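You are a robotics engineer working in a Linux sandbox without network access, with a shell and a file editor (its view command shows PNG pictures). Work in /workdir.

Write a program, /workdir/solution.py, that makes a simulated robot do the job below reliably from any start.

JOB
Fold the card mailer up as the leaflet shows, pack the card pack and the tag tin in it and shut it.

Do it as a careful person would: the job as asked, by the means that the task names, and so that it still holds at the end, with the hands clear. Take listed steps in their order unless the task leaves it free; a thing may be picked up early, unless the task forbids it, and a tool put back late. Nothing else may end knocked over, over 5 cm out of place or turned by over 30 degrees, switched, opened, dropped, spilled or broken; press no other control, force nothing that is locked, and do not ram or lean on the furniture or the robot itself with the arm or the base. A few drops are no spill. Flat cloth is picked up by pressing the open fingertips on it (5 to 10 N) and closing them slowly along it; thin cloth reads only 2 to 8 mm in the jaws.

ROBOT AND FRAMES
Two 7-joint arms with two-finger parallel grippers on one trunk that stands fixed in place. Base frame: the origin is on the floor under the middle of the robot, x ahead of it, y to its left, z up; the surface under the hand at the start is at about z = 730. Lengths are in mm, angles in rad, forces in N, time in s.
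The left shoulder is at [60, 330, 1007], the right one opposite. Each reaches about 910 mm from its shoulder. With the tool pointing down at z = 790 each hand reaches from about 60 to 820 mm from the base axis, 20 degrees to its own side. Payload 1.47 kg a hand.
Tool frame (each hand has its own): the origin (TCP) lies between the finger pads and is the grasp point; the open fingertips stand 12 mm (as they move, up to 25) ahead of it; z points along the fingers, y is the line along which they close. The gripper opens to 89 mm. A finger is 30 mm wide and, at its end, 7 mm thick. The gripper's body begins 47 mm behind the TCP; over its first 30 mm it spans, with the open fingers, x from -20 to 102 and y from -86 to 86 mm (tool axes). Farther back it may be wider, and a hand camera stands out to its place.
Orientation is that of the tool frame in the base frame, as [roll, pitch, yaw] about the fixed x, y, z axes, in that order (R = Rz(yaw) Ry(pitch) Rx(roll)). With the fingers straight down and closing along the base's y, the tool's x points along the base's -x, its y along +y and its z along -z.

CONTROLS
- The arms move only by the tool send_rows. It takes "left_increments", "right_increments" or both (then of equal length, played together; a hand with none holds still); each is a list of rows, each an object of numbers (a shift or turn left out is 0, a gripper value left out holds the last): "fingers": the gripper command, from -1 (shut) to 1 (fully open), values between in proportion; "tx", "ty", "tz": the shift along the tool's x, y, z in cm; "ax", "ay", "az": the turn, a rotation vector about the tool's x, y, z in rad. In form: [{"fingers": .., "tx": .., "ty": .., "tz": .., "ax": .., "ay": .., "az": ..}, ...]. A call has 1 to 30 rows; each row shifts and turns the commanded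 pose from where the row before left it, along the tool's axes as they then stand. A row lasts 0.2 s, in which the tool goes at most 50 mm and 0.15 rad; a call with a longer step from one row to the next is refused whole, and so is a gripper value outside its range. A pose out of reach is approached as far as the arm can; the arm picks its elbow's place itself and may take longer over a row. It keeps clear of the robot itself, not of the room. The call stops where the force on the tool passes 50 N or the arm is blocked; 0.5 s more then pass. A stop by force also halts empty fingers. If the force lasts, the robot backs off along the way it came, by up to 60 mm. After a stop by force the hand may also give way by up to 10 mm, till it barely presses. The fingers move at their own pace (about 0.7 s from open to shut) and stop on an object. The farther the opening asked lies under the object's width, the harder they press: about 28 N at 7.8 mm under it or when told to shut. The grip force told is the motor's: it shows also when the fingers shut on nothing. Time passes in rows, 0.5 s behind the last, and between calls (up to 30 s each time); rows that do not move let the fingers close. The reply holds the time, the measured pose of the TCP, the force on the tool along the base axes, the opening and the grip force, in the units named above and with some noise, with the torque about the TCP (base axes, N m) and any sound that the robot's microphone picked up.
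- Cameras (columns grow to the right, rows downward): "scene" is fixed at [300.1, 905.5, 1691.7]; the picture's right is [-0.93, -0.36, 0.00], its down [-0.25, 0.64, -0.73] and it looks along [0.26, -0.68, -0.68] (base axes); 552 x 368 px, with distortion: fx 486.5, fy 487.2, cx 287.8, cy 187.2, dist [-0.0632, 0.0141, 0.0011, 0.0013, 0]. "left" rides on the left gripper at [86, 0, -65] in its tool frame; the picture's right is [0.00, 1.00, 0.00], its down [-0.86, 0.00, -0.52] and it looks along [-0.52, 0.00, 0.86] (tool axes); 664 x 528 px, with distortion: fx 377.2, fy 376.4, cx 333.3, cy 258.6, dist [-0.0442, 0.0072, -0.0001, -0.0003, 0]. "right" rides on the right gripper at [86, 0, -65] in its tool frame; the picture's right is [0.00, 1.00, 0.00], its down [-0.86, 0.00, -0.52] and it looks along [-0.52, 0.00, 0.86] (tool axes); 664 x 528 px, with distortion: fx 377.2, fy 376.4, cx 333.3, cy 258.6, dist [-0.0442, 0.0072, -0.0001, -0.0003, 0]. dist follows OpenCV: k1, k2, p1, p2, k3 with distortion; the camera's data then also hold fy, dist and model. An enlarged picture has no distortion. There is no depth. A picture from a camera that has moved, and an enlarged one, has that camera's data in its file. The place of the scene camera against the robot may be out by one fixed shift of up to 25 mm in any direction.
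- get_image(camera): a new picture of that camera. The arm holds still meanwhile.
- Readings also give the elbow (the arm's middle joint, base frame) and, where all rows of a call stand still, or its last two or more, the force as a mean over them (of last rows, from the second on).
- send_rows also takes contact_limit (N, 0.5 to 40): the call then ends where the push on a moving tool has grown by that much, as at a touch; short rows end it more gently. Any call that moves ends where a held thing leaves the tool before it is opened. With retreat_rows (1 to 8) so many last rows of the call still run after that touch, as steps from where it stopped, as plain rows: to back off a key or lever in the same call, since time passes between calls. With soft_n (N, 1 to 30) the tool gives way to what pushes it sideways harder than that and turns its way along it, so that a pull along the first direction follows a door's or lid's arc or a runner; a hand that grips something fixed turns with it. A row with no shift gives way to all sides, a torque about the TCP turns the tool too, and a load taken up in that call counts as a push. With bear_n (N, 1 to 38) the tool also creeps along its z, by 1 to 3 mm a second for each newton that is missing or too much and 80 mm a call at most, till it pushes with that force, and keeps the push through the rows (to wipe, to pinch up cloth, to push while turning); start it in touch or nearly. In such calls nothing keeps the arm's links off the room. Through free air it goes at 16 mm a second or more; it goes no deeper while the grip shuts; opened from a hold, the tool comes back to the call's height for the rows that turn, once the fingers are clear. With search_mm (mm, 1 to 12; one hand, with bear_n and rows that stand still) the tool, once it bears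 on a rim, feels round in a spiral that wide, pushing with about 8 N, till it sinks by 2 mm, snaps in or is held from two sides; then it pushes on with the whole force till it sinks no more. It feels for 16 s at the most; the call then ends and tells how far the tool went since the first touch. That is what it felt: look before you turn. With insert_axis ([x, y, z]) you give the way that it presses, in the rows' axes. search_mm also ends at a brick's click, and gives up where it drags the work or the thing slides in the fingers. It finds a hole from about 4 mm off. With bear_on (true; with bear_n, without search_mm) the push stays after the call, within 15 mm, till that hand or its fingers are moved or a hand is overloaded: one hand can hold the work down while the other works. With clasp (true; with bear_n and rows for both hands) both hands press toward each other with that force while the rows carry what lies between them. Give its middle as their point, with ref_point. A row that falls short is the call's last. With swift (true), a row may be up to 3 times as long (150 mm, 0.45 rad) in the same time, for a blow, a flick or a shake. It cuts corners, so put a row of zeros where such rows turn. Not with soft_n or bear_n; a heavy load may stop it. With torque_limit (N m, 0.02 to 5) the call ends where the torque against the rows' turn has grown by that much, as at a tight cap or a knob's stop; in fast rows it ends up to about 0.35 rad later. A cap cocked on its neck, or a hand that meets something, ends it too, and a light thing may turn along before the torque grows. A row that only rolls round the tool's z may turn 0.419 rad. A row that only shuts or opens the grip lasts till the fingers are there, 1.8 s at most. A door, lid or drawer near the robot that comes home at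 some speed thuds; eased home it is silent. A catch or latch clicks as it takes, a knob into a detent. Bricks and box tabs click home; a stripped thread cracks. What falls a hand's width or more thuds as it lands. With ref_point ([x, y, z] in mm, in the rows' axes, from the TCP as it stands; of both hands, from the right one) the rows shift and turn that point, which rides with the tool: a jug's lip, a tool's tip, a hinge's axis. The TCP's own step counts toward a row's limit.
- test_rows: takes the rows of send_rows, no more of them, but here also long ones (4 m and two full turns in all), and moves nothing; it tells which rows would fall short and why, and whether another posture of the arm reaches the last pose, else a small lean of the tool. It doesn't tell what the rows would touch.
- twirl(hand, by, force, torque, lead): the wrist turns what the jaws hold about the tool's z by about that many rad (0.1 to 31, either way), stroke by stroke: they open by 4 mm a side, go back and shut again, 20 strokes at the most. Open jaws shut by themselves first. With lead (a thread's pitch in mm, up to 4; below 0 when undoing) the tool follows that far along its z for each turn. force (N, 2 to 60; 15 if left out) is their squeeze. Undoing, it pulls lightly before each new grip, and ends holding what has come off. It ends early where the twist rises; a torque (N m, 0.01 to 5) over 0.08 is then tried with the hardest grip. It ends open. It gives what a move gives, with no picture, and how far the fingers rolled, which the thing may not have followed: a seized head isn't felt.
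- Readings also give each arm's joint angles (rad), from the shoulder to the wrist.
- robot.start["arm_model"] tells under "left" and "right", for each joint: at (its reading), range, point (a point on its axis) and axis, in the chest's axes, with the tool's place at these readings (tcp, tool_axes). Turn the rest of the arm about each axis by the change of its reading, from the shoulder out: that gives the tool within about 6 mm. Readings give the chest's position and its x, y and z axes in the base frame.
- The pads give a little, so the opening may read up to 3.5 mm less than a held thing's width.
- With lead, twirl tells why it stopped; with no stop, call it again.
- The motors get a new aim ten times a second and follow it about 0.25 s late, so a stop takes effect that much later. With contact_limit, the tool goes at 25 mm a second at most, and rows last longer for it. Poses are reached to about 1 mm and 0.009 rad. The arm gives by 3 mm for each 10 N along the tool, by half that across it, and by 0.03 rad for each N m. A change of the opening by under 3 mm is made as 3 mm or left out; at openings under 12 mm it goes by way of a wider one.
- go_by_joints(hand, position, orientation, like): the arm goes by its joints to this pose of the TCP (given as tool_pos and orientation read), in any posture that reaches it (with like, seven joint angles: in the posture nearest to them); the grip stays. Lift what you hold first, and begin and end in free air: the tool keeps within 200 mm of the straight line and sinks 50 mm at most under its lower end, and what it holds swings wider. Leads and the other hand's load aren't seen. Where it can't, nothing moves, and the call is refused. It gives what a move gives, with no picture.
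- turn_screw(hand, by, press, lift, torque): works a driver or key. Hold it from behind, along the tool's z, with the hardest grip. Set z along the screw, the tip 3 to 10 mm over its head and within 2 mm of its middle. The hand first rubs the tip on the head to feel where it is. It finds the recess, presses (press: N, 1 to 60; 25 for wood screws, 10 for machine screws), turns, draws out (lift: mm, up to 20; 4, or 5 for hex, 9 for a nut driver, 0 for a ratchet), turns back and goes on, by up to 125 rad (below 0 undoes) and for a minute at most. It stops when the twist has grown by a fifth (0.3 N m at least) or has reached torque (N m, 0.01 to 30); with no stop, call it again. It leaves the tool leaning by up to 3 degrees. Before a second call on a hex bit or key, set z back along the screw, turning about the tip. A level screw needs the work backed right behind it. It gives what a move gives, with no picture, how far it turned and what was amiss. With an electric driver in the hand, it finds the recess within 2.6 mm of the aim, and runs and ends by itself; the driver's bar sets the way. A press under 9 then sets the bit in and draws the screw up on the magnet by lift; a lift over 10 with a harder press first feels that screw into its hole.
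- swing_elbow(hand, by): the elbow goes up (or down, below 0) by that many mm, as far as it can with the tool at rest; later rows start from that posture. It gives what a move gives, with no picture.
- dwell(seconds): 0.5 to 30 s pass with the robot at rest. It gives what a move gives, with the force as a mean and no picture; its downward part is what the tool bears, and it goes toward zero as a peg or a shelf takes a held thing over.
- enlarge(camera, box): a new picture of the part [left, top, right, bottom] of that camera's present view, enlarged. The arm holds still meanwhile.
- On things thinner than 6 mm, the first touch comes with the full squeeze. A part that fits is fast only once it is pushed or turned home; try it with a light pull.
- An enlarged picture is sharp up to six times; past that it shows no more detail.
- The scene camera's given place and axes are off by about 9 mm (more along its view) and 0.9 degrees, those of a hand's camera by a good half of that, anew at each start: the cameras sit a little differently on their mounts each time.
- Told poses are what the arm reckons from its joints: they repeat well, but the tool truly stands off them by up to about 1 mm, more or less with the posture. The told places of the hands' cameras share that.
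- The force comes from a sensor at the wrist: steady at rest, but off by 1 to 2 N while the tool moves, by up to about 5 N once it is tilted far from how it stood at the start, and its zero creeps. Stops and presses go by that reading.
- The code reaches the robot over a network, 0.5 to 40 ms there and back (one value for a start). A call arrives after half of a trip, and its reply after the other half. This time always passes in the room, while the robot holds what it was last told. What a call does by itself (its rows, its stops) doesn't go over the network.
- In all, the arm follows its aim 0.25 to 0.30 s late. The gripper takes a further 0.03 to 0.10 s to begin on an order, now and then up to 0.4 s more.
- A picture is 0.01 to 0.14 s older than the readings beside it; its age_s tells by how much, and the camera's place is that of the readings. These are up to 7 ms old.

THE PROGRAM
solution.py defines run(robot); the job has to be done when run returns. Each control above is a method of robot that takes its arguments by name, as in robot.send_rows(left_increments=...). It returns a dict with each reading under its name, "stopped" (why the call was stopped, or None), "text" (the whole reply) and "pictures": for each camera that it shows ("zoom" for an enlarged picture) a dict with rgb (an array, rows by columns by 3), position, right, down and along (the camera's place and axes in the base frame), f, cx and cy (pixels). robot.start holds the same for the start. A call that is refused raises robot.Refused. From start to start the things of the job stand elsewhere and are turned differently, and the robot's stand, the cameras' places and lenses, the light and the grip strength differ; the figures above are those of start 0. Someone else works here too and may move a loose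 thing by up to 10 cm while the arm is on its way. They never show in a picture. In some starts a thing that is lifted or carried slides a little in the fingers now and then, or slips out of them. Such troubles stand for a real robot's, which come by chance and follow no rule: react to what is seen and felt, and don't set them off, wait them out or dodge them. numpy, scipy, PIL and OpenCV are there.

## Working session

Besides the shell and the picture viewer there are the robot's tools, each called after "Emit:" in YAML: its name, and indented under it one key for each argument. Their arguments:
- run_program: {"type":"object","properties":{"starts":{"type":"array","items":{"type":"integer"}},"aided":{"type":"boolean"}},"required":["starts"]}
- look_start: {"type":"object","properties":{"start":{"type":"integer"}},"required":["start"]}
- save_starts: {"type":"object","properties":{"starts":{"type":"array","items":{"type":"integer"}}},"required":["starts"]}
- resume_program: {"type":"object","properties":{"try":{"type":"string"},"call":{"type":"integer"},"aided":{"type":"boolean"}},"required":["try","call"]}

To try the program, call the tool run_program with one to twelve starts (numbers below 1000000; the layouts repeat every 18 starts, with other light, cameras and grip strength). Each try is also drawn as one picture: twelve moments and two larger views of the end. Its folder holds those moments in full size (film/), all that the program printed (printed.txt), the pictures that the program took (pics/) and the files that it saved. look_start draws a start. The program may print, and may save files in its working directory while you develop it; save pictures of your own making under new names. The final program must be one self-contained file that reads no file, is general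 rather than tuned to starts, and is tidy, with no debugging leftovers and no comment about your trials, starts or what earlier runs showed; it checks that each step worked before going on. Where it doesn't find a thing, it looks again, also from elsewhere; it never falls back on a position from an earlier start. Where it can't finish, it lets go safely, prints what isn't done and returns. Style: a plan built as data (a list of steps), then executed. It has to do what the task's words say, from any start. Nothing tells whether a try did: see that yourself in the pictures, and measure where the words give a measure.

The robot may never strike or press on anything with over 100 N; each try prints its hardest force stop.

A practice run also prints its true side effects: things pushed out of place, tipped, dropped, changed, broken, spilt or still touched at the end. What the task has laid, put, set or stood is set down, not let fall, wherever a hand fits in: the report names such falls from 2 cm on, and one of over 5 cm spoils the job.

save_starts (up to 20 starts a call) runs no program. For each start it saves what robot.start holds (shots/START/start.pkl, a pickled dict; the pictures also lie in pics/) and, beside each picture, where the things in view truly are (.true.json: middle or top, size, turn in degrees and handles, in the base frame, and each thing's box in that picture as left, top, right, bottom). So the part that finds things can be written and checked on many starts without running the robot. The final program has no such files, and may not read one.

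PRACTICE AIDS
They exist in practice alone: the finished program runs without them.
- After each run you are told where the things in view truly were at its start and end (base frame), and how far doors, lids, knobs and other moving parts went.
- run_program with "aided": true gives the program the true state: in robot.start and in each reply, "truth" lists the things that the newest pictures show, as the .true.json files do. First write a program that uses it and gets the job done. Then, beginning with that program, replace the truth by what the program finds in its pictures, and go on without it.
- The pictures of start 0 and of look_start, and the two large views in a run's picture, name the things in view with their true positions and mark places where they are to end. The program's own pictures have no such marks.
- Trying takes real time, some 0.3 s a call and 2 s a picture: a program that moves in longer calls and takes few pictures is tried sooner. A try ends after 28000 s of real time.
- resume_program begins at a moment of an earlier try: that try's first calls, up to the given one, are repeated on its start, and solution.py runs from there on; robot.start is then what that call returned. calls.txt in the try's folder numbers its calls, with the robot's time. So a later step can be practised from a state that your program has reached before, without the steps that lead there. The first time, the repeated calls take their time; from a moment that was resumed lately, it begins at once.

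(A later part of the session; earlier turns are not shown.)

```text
truly, parts that move: card mailer left inner wall turns from 90 (shut) to 0 (open) degrees: 0 at the start, 0 to 109.1 on the way, 96 at the end; card mailer left wall top turns from 90 (shut) to 0 (open) degrees: 0 at the start, -0.8 to 99.3 on the way, 83.3 at the end; card mailer right inner wall turns from 90 (shut) to 0 (open) degrees: 0 at the start, -0.1 to 109.6 on the way, 97 at the end; card mailer left outer wall turns from 90 (shut) to 0 (open) degrees: 0 at the start, -1.6 to 90.4 on the way, 89.6 at the end; card mailer right wall top turns from 90 (shut) to 0 (open) degrees: 0 at the start, -0.7 to 98.4 on the way, 82.3 at the end; card mailer left front ear turns from 90 (shut) to 0 (open) degrees: -0 at the start, -30 to 171.9 on the way, 89.5 at the end; card mailer right outer wall turns from 90 (shut) to 0 (open) degrees: 0 at the start, -0.1 to 90.4 on the way, 89.6 at the end; card mailer right front ear turns from 90 (shut) to 0 (open) degrees: -0 at the start, -30 to 172 on the way, 89.5 at the end
lift the front wall: the right hand was stopped (stopped in row 2 (right hand): the force on the tool passed its limit at 50 N (the readings are from after the stop); the commanded pose is now the measured one)
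pack the tag tin: the tag tin slipped from the fingers
pack the tag tin: the tag tin slipped from the fingers
The mailer is folded, packed and shut.

start 54024: the program ran to its end; ended at 792 s after 462 calls; force stops 0; side effects: none; picture: runs/054_start54024/film.png
truly, at the start (base frame, mm): card mailer middle [398.0, 33.0, 731.0], turned -108.0 degrees; card pack middle [469.0, 413.0, 739.0], turned 10.0 degrees; card mailer inside top [402.0, 32.0, 733.0], turned -108.0 degrees; tag tin middle [519.0, -232.0, 739.0], turned -112.0 degrees; card mailer left wall top middle [451.0, 194.0, 731.0], turned to 0.0 degrees (shut 90.0, open 0.0); card mailer left inner wall middle [462.0, 227.0, 731.0], turned to 0.0 degrees (shut 90.0, open 0.0); card mailer left outer wall middle [440.0, 161.0, 731.0], turned to 0.0 degrees (shut 90.0, open 0.0); card mailer left front ear middle [351.0, 183.0, 731.0], turned to -0.0 degrees (shut 90.0, open 0.0); card mailer left back ear middle [525.0, 125.0, 731.0], turned to 0.0 degrees (shut 90.0, open 0.0); card mailer right outer wall middle [356.0, -95.0, 731.0], turned to 0.0 degrees (shut 90.0, open 0.0); card mailer right wall top middle [345.0, -128.0, 731.0], turned to 0.0 degrees (shut 90.0, open 0.0); card mailer right back ear middle [445.0, -117.0, 731.0], turned to 0.0 degrees (shut 90.0, open 0.0); card mailer right inner wall middle [334.0, -161.0, 731.0], turned to 0.0 degrees (shut 90.0, open 0.0); card mailer front wall middle [310.0, 62.0, 731.0], turned to 0.0 degrees (shut 90.0, open 0.0); card mailer right front ear middle [271.0, -59.0, 731.0], turned to -0.0 degrees (shut 90.0, open 0.0); card mailer back wall middle [486.0, 4.0, 731.0], turned to -0.0 degrees (shut 90.0,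 open 0.0)
truly, at the end (base frame, mm): card mailer left wall top middle [427.0, 147.0, 795.0], turned to 82.5 degrees (shut 90.0, open 0.0); card mailer right wall top middle [435.0, -53.0, 795.0], turned to 82.1 degrees (shut 90.0, open 0.0); card mailer left front ear middle [393.0, 146.0, 762.0], turned to 89.5 degrees (shut 90.0, open 0.0); card mailer right front ear middle [400.0, -54.0, 762.0], turned to 89.5 degrees (shut 90.0, open 0.0); card mailer left lid wing middle [428.0, 139.0, 769.0], turned to 89.1 degrees (shut 90.0, open 0.0); card mailer right lid wing middle [435.0, -45.0, 769.0], turned to 89.1 degrees (shut 90.0, open 0.0); card mailer left outer wall middle [427.0, 150.0, 763.0], turned to 89.6 degrees (shut 90.0, open 0.0); card mailer left inner wall middle [427.0, 143.0, 764.0], turned to 96.8 degrees (shut 90.0, open 0.0); card mailer right inner wall middle [435.0, -49.0, 764.0], turned to 97.2 degrees (shut 90.0, open 0.0); card mailer right outer wall middle [435.0, -56.0, 763.0], turned to 89.6 degrees (shut 90.0, open 0.0); card mailer lid middle [431.0, 47.0, 792.0], turned to 91.0 degrees (shut 90.0, open 0.0); card mailer front wall middle [369.0, 45.0, 763.0], turned to 89.2 degrees (shut 90.0, open 0.0); card mailer tuck flap middle [372.0, 45.0, 762.0], turned to 88.6 degrees (shut 90.0, open 0.0); card mailer back wall middle [492.0, 49.0, 763.0], turned to 91.2 degrees (shut 90.0, open 0.0)
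truly, parts that move: card mailer left wall top turns from 90 (shut) to 0 (open) degrees: 0 at the start, -0.9 to 99 on the way, 82.5 at the end; card mailer left inner wall turns from 90 (shut) to 0 (open) degrees: 0 at the start, 0 to 109.1 on the way, 96.8 at the end; card mailer left outer wall turns from 90 (shut) to 0 (open) degrees: 0 at the start, -1.1 to 90.4 on the way, 89.6 at the end; card mailer left front ear turns from 90 (shut) to 0 (open) degrees: -0 at the start, -26.9 to 172 on the way, 89.5 at the end; card mailer left back ear turns from 90 (shut) to 0 (open) degrees: 0 at the start, -78.3 to 168.7 on the way, 89.6 at the end; card mailer right outer wall turns from 90 (shut) to 0 (open) degrees: 0 at the start, 0 to 90.4 on the way, 89.6 at the end; card mailer right wall top turns from 90 (shut) to 0 (open) degrees: 0 at the start, -0.7 to 98.4 on the way, 82.1 at the end; card mailer right back ear turns from 90 (shut) to 0 (open) degrees: 0 at the start, -78.3 to 172 on the way, 89.6 at the end
The mailer is folded, packed and shut.
```

```bash
cd /workdir; cmp solution.py dev/old/v054/solution.py && echo same; ls /tmp/sheet.py; cat /tmp/sheet.py; ls runs/054; ls runs/054/* | head -40; wc solution.py
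```

```text
same
/tmp/sheet.py
import cv2,glob,numpy as np,sys
rows=[]
for d in sorted(glob.glob(f'/workdir/runs/{sys.argv[1]}_start*')):
    L=sorted(glob.glob(d+'/pics/*_left.png'))
    a=cv2.imread(L[-2])[90:440,10:400]; b=cv2.imread(L[-1])[90:440,10:400]
    t=np.hstack([cv2.resize(x,(260,233),interpolation=cv2.INTER_AREA) for x in (a,b)])
    cv2.putText(t,d.split('start')[-1],(4,18),0,0.6,(0,0,255),2); rows.append(t)
while len(rows)%3: rows.append(rows[0]*0)
cv2.imwrite('/tmp/a.png',np.vstack([np.hstack(rows[i:i+3]) for i in range(0,len(rows),3)]))
 1387  9320 71850 solution.pyls: cannot access 'runs/054': No such file or directory
ls: cannot access 'runs/054/*': No such file or directory
```

```bash
cd /workdir; ls runs | tail -15; python3 /tmp/sheet.py 054; ls runs/054_start54010; cat runs/054_start54010/printed.txt
```

```text
051_start9034
052_start9034
053_start9034
054_start54000
054_start54007
054_start54009
054_start54010
054_start54011
054_start54013
054_start54014
054_start54015
054_start54016
054_start54017
054_start54022
054_start54024
calls.txt
film
film.png
pics
printed.txt
solution.py
The mailer is folded, packed and shut.
```

View /tmp/a.png

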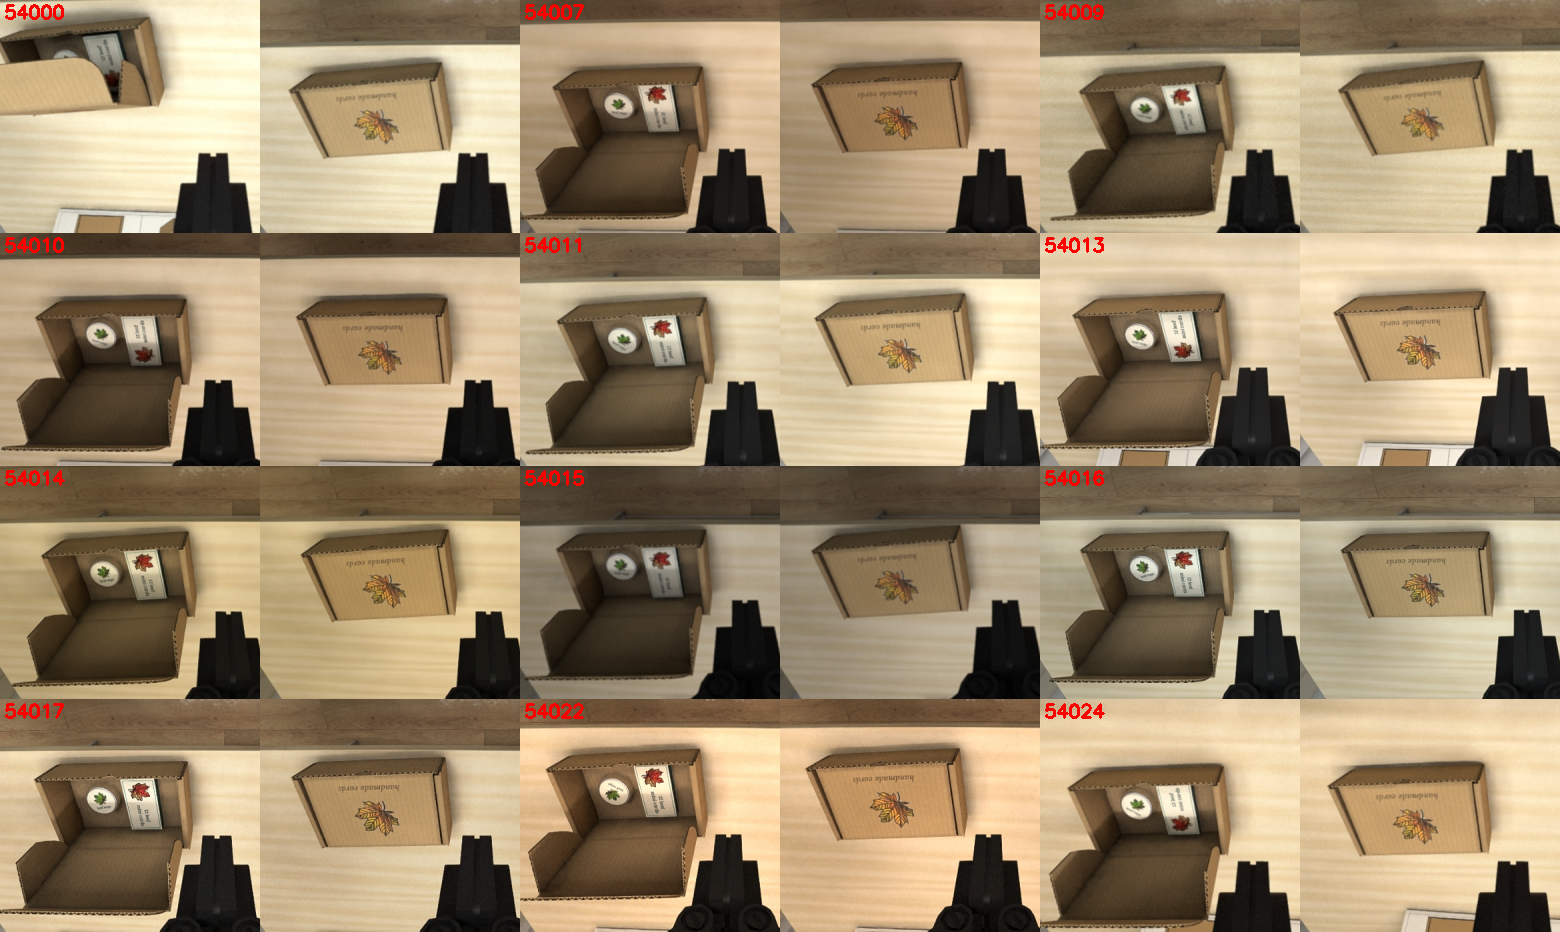

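```bash
cd /workdir; for s in 54000 54010 54022; do echo "== $s"; cat runs/054_start$s/printed.txt; echo; grep -n -i -E "stop|force|block" runs/054_start$s/calls.txt | head -10 | cut -c1-220; done; head -5 runs/054_start54010/calls.txt | cut -c1-200; cmp solution.py runs/054_start54010/solution.py && echo identical_to_run; grep -n -E "open\(|imwrite|imread|truth|pickle|np\.save|np\.load|TODO|debug" solution.py; grep -n -i -E "#.*(start [0-9]|trial|earlier run|run [0-9])" solution.py; grep -n "^import\|^from" solution.py
```

```text
== 54000
shut the lid: the right hand was stopped (stopped in row 10 (left hand): the force on the tool passed its limit at 50 N (the readings are from after the stop); the commanded pose is now the measured one)
The mailer is folded, packed and shut.

== 54010
The mailer is folded, packed and shut.

== 54022
lift the front wall: the right hand was stopped (stopped in row 2 (right hand): the force on the tool passed its limit at 50 N (the readings are from after the stop); the commanded pose is now the measured one)
pack the tag tin: the tag tin slipped from the fingers
pack the tag tin: the tag tin slipped from the fingers
The mailer is folded, packed and shut.

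1 2.6 s go_by_joints
2 5.0 s go_by_joints
3 5.1 s get_image
4 5.1 s get_image
5 8.1 s send_rows
identical_to_run
8:from collections import namedtuple
9:from types import SimpleNamespace
11:import cv2
12:import numpy as np
13:from scipy.optimize import least_squares
14:from scipy.spatial.transform import Rotation
```

```bash
cd /workdir; sed -n 1,330p solution.py
```

```text
"""Folds the card mailer as its leaflet shows, packs the card pack and the tag tin in it and shuts it.

The job is the list PLAN at the end. Each step is acted out and then checked with the hands' cameras, which fit a
model of the folded blank to their pictures; a step that is not seen to be done is tried again. Folded card springs
back about half the way, so each crease is bent well past the angle at which it is to stay.
Lengths are in mm, angles in degrees and forces in N.
"""
from collections import namedtuple
from types import SimpleNamespace

import cv2
import numpy as np
from scipy.optimize import least_squares
from scipy.spatial.transform import Rotation

HANDS = ("left", "right")
SIDE = {"right": 1, "left": -1}
OTHER = {"left": "right", "right": "left"}
TABLE_Z = 730.0
OPEN = 88.9                      # widest opening of the jaws
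CARD = 2.8                       # thickness of the card
X, Y, Z = np.eye(3)
# Balls that together hold a hand and its camera, in the tool frame.
HAND_BALLS = np.array([(0, -25, 0), (0, 25, 0), (0, -40, -65), (0, 40, -65), (86, 0, -72), (0, 0, -140), (0, 0, -220)], float)
BALL_RADII = np.array([30, 30, 45, 45, 30, 58, 55], float)


class Unfinished(Exception):
    """The job cannot go on; the text says why."""


class Stopped(Unfinished):
    """A move did not go as planned; its step can be tried again."""


class NoWay(Stopped):
    """The robot refused a move."""


def vec(*a):
    return np.array(a, float)


def unit(v):
    v = np.asarray(v, float)
    return v / np.linalg.norm(v)


def cos(deg):
    return np.cos(np.radians(deg))


def sin(deg):
    return np.sin(np.radians(deg))


def turn(axis, deg):
    return Rotation.from_rotvec(unit(axis) * np.radians(deg)).as_matrix()


def wrap(deg):
    return (deg + 180.0) % 360.0 - 180.0


def sweep(a, b, step):
    """Values from a to b, both included, at most step apart."""
    return np.linspace(a, b, int(np.ceil(abs(b - a) / step)) + 1)


def tool_axes(fingers, camera):
    """Orientation with the fingers along one direction and the camera toward another."""
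    z = unit(fingers)
    x = unit(np.asarray(camera, float) - z * (z @ camera))
    return np.column_stack([x, np.cross(z, x), z])


def tip_ahead(opening):
    """How far the fingertips stand ahead of the TCP at this opening."""
    return np.sqrt(55.0 ** 2 - (opening / 2 - 9.0) ** 2) - 29.9


class Frame:
    """A place on the table. For the mailer: x to its right, y toward its lid."""

    def __init__(self, x, y, yaw):
        self.origin, self.yaw, self.axes = vec(x, y, TABLE_Z), yaw, turn(Z, yaw)

    def world(self, p):
        return self.origin + np.asarray(p, float) @ self.axes.T

    def local(self, p):
        return (np.asarray(p, float) - self.origin) @ self.axes

    def pose(self, point, fingers, camera, opening=0.0, offset=(0, 0, 0)):
        """Hand pose that puts the fingertips' middle, moved by offset (tool axes), at point."""
        axes = self.axes @ tool_axes(fingers, camera)
        return self.world(point) - axes @ (vec(*offset) + Z * tip_ahead(opening)), axes, opening

    def pad_pose(self, point, fingers, camera, opening, side, depth=0.0):
        """Hand pose that puts the pad lying toward side at point, depth behind its tip."""
        sign = np.sign(tool_axes(fingers, camera)[:, 1] @ side)
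        return self.pose(point, fingers, camera, opening, (0, sign * (opening / 2 + 0.5), -depth))

    def push_pose(self, point, fingers, camera, toward, centred=False):
        """Hand pose whose shut fingertips touch, at point, a face that lies toward a direction.

        With centred it is their middle, not the touching corner, that stands over the point."""
        n = unit(toward) @ tool_axes(fingers, camera)
        corner = vec(12 * np.clip(n[0] * 8, -1, 1), 4.5 * np.clip(n[1] * 8, -1, 1), -3) + 3 * n
        return self.pose(point, fingers, camera, 0.0, n * (corner @ n) if centred else corner)


def shifted(pose, by):
    return (pose[0] + by,) + tuple(pose[1:])


def opened(pose, opening):
    return pose[0], pose[1], opening


def backed(pose, mm):
    """The same pose, drawn back along the fingers."""
    return shifted(pose, -mm * pose[1][:, 2])


class Kinematics:
    """One arm's joint model, to choose a posture that stays far from its limits."""

    def __init__(self, model, chest):
        self.at, self.range = np.array(model["at"]), np.array(model["range"])
        self.points = np.array(model["point"]) + chest
        self.axes = np.array([unit(a) for a in model["axis"]])
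        self.tcp = np.array(model["tcp"]) + chest
        self.tool = Rotation.from_matrix(np.array(model["tool_axes"]).T).as_matrix()

    def forward(self, q):
        rot, shift, points, axes = np.eye(3), np.zeros(3), [], []
        turns = Rotation.from_rotvec(self.axes * (q - self.at)[:, None]).as_matrix()
        for point, axis, joint in zip(self.points, self.axes, turns):
            points.append(rot @ point + shift)
            axes.append(rot @ axis)
            shift, rot = shift + rot @ (point - joint @ point), rot @ joint
        return rot @ self.tcp + shift, rot @ self.tool, np.array(points), np.array(axes)

    def solve(self, position, axes, q):
        for _ in range(60):
            p, rot, points, joint_axes = self.forward(q)
            miss = np.r_[(position - p) / 300, Rotation.from_matrix(axes @ rot.T).as_rotvec()]
            if np.linalg.norm(miss) < 5e-4:
                return (q + np.pi) % (2 * np.pi) - np.pi
            jac = np.vstack([np.cross(joint_axes, p - points).T / 300, joint_axes.T])
            step = jac.T @ np.linalg.solve(jac @ jac.T + 1e-3 * np.eye(6), miss)
            q = q + step * min(1.0, 0.3 / np.abs(step).max())
        return None

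    def posture(self, position, axes):
        """Joint angles for a pose with the elbow up, or None."""
        def cost(q):
            room = np.minimum(q - self.range[:, 0], self.range[:, 1] - q).min()
            return q[2] ** 2 + 0.3 * q[4] ** 2 + 20 * max(0.0, 0.35 - room)
        seeds = [vec(a, 0, 0, 1.8, 0, 1.3, b) for a in (-0.3, 0.3, 0.9) for b in (-2, 0, 2)]
        found = [q for q in (self.solve(position, axes, q) for q in seeds) if q is not None]
        return min(found, key=cost, default=None)


class Arms:
    """Moves the hands through poses (position, axes, opening) given in the base frame."""

    def __init__(self, robot):
        self.robot, self.reply = robot, robot.start
        chest = np.array(robot.start["chest position"])
        self.model = {h: Kinematics(robot.start["arm_model"][h], chest) for h in HANDS}
        self.aim = {h: self.measured(h) for h in HANDS}
        self.obstacles = np.empty((0, 3))
        self.carrier = None

    def call(self, control, **arguments):
        try:
            reply = getattr(self.robot, control)(**arguments)
        except self.robot.Refused as refusal:
            raise NoWay(f"{control} was refused ({refusal})") from refusal
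        if "left_tool_pos" in reply:
            self.reply = reply
        return reply

    def measured(self, hand):
        axes = Rotation.from_euler("xyz", self.reply[hand + "_orientation"]).as_matrix()
        return np.array(self.reply[hand + "_tool_pos"], float), axes, self.opening(hand)

    def opening(self, hand):
        return self.reply[hand + "_opening"]

    def force(self, hand):
        return np.array(self.reply[hand + "_ft_force"], float)

    def resync(self, hand):
        self.aim[hand] = self.measured(hand)[:2] + (self.aim[hand][2],)

    def _split(self, ways, step, angle):
        """Cuts the hands' ways into an equal number of short steps."""
        now, steps = {h: self.aim[h] for h in ways}, {h: [] for h in ways}
        for k in range(max(len(way) for way in ways.values())):
            to = {h: way[min(k, len(way) - 1)] for h, way in ways.items()}
            spin = {h: Rotation.from_matrix(now[h][1].T @ to[h][1]).as_rotvec() for h in ways}
            count = max(max(np.linalg.norm(to[h][0] - now[h][0]) / step, np.linalg.norm(spin[h]) / angle,
                            abs(to[h][2] - now[h][2]) / 22 * (np.linalg.norm(to[h][0] - now[h][0]) > 0), 1) for h in ways)
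            count = int(np.ceil(count - 1e-6))
            for h in ways:
                for t in np.arange(1, count + 1) / count:
                    steps[h].append((now[h][0] + t * (to[h][0] - now[h][0]),
                                     now[h][1] @ Rotation.from_rotvec(t * spin[h]).as_matrix(),
                                     now[h][2] + t * (to[h][2] - now[h][2])))
            now = to
        return steps

    def _rows(self, hand, steps):
        rows, last = [], self.aim[hand]
        for pose in steps:
            shift = last[1].T @ (pose[0] - last[0]) / 10
            spin = Rotation.from_matrix(last[1].T @ pose[1]).as_rotvec()
            values = [*shift, *spin, np.clip(2 * pose[2] / OPEN - 1, -1, 1)]
            rows.append(dict(zip(("tx", "ty", "tz", "ax", "ay", "az", "fingers"), map(float, values))))
            last = pose
        self.aim[hand] = last
        return rows

    def move(self, ways, step=45.0, angle=0.145, **options):
        """Plays {hand: [poses]} together. Returns why it ended early, or None.

        A flap that slides out of the jaws does not end the move; a carried thing that does so ends it."""
        steps = self._split(ways, step, angle)
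        while any(steps.values()):
            rows = {h + "_increments": self._rows(h, steps[h][:30]) for h in ways}
            reply = self.call("send_rows", **rows, **options)
            why = reply["stopped"]
            short = [h for h in ways if h + " hand out of reach" in reply["text"]]
            for hand in (ways if why else short):
                self.resync(hand)
            if why and "held thing left" in why and not self.carrier:
                done = int(why.split("row ")[1].split()[0])
                steps = self._split({h: steps[h][done - 1:] for h in ways}, 45.0, 0.145)
            elif why or short:
                return why or "out of reach"
            else:
                steps = {h: steps[h][30:] for h in ways}
        return None

    def go(self, hand, *poses, **options):
        why = self.move({hand: poses}, **options)
        if why and "contact_limit" not in options:
            raise Stopped(f"the {hand} hand was stopped ({why})")
        return why

    def go_near(self, hand, *poses):
        """Goes to each pose in turn, or as near to it as the robot's own body allows."""
        for pose in poses:
            why = self.move({hand: [pose]})
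            if why not in (None, "out of reach"):
                raise Stopped(f"the {hand} hand was stopped ({why})")

    def both(self, ways, **options):
        why = self.move(ways, **options)
        if why:
            raise Stopped(f"the hands were stopped ({why})")

    def grip(self, hand, opening):
        self.go(hand, opened(self.aim[hand], opening))

    def gap(self, hand, pose):
        """The hand's gap, in this pose, to the obstacles and to the other hand."""
        position, axes, _ = self.measured(OTHER[hand])
        centres = np.vstack([self.obstacles, position + HAND_BALLS @ axes.T])
        radii = np.r_[np.zeros(len(self.obstacles)), BALL_RADII]
        apart = np.linalg.norm((pose[0] + HAND_BALLS @ pose[1].T)[:, None] - centres, axis=2)
        return (apart - radii - BALL_RADII[:, None]).min()

    def _gaps(self, hand, postures):
        """The gaps all along the joints' way through these postures; a dip under both ends counts against them."""
        gaps = []
        for first, last in zip(postures, postures[1:]):
            way = [self.model[hand].forward(q)[:2] for q in np.linspace(first, last, 20)]
            floor = min(way[0][0][2], way[-1][0][2]) - 45
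            gaps += [self.gap(hand, pose) + min(0.0, pose[0][2] - floor) for pose in way]
        return np.array(gaps)

    def jump(self, hand, pose):
        """Goes to a pose in free air and arrives in a good posture. If the arm finds no way, it tries from higher up."""
        if abs(pose[2] - self.aim[hand][2]) > 1:
            self.grip(hand, pose[2])
        try:
            self._by_joints(hand, pose)
        except NoWay:
            x, y, z = self.aim[hand][0]
            self._hang(hand, vec(np.clip(x, 320, 520), -SIDE[hand] * max(abs(y), 230), max(z + 60, TABLE_Z + 300)))
            self._by_joints(hand, pose)

    def _hang(self, hand, position):
        """Goes straight to a position while the fingers turn downward."""
        _, axes, opening = self.aim[hand]
        self.move({hand: [(position, Rotation.align_vectors([-Z], [axes[:, 2]])[0].as_matrix() @ axes, opening)]})

    def _by_joints(self, hand, pose):
        """Goes by the joints, over a way point if that keeps the hand clearer of the mailer and the other hand."""
        model, now = self.model[hand], np.array(self.reply[hand + "_joint angles"])
        goal = (pose, model.posture(*pose[:2]))
        if goal[1] is None:
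            raise Stopped(f"the {hand} hand cannot reach {np.round(pose[0])}")
        asides = [vec(back, -SIDE[hand] * out, up) for back, out, up in ((0, 90, 0), (-60, 70, 70), (-60, 150, 110), (-130, 70, 140))]
        widest, route = -np.inf, None
        for via in [None] + [shifted(end, aside) for aside in asides for end in (pose, self.aim[hand])]:
            legs = [(via, model.posture(*via[:2])), goal] if via else [goal]
            if legs[0][1] is None:
                continue
            gaps = self._gaps(hand, [now] + [joints for _, joints in legs])
            if gaps.min() > widest:
                widest, route = gaps.min(), legs
            if widest > min(40, gaps[0] - 3, gaps[-1] - 3):
                break
        for (position, axes, _), joints in route:
            reply = self.call("go_by_joints", hand=hand, position=position.tolist(), like=joints.tolist(),
                              orientation=Rotation.from_matrix(axes).as_euler("xyz").tolist())
            self.resync(hand)
            if reply["stopped"]:
                raise Stopped(f"the {hand} hand was stopped ({reply['stopped']})")

    def retire(self, hand, pose):
        """Goes to a high pose from lower down: straight there while the fingers turn downward, then by the joints."""
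        if self.aim[hand][0][2] < pose[0][2] - 30:
            self._hang(hand, pose[0] - SIDE[hand] * 50 * Y)
        if np.linalg.norm(self.aim[hand][0] - pose[0]) > 25 or not np.allclose(self.aim[hand][1], pose[1], atol=0.1):
```

View /workdir/runs/054_start54010/film.png

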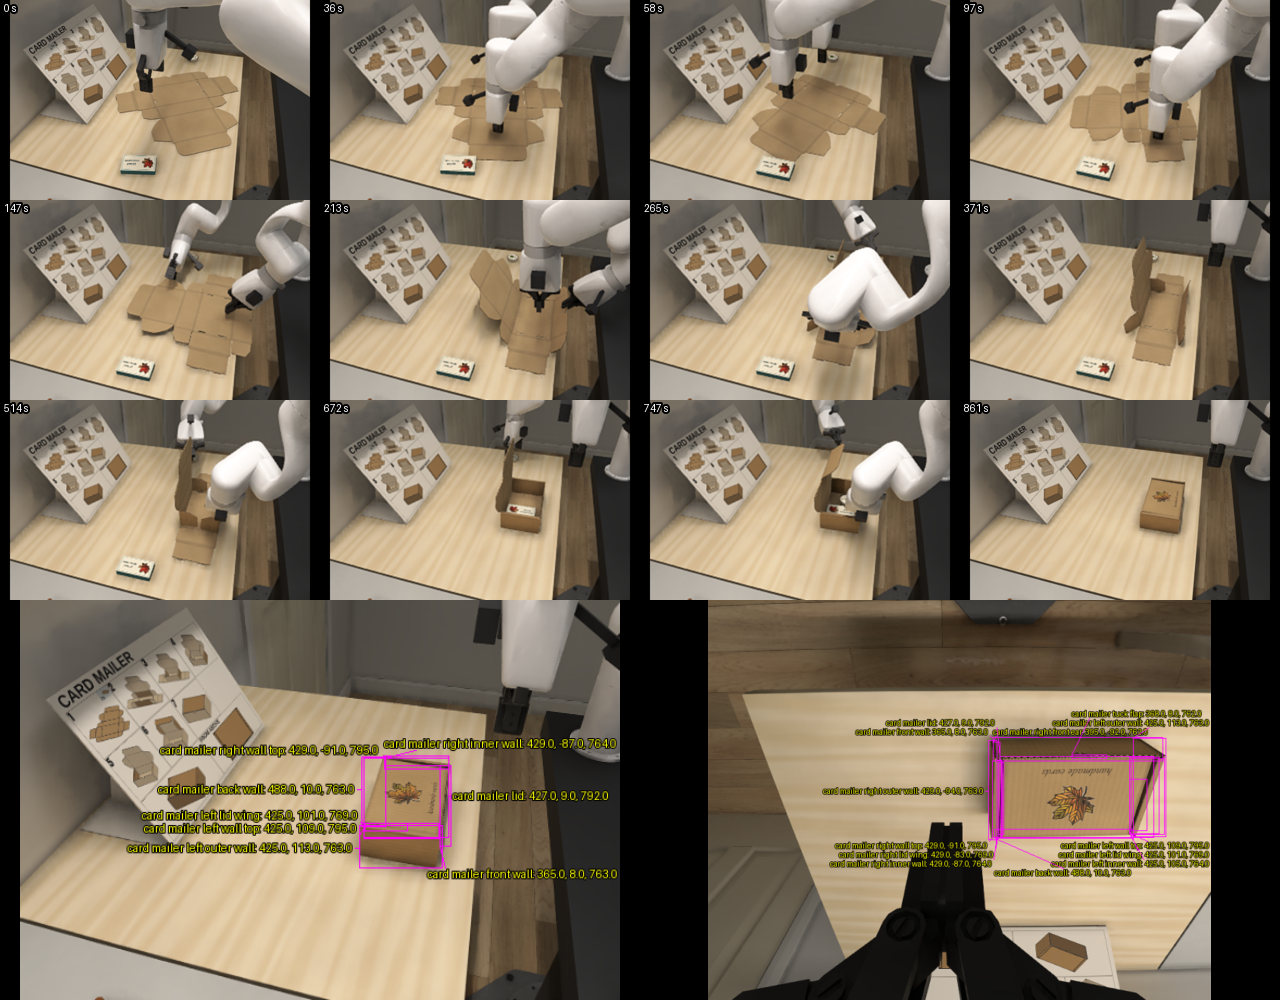

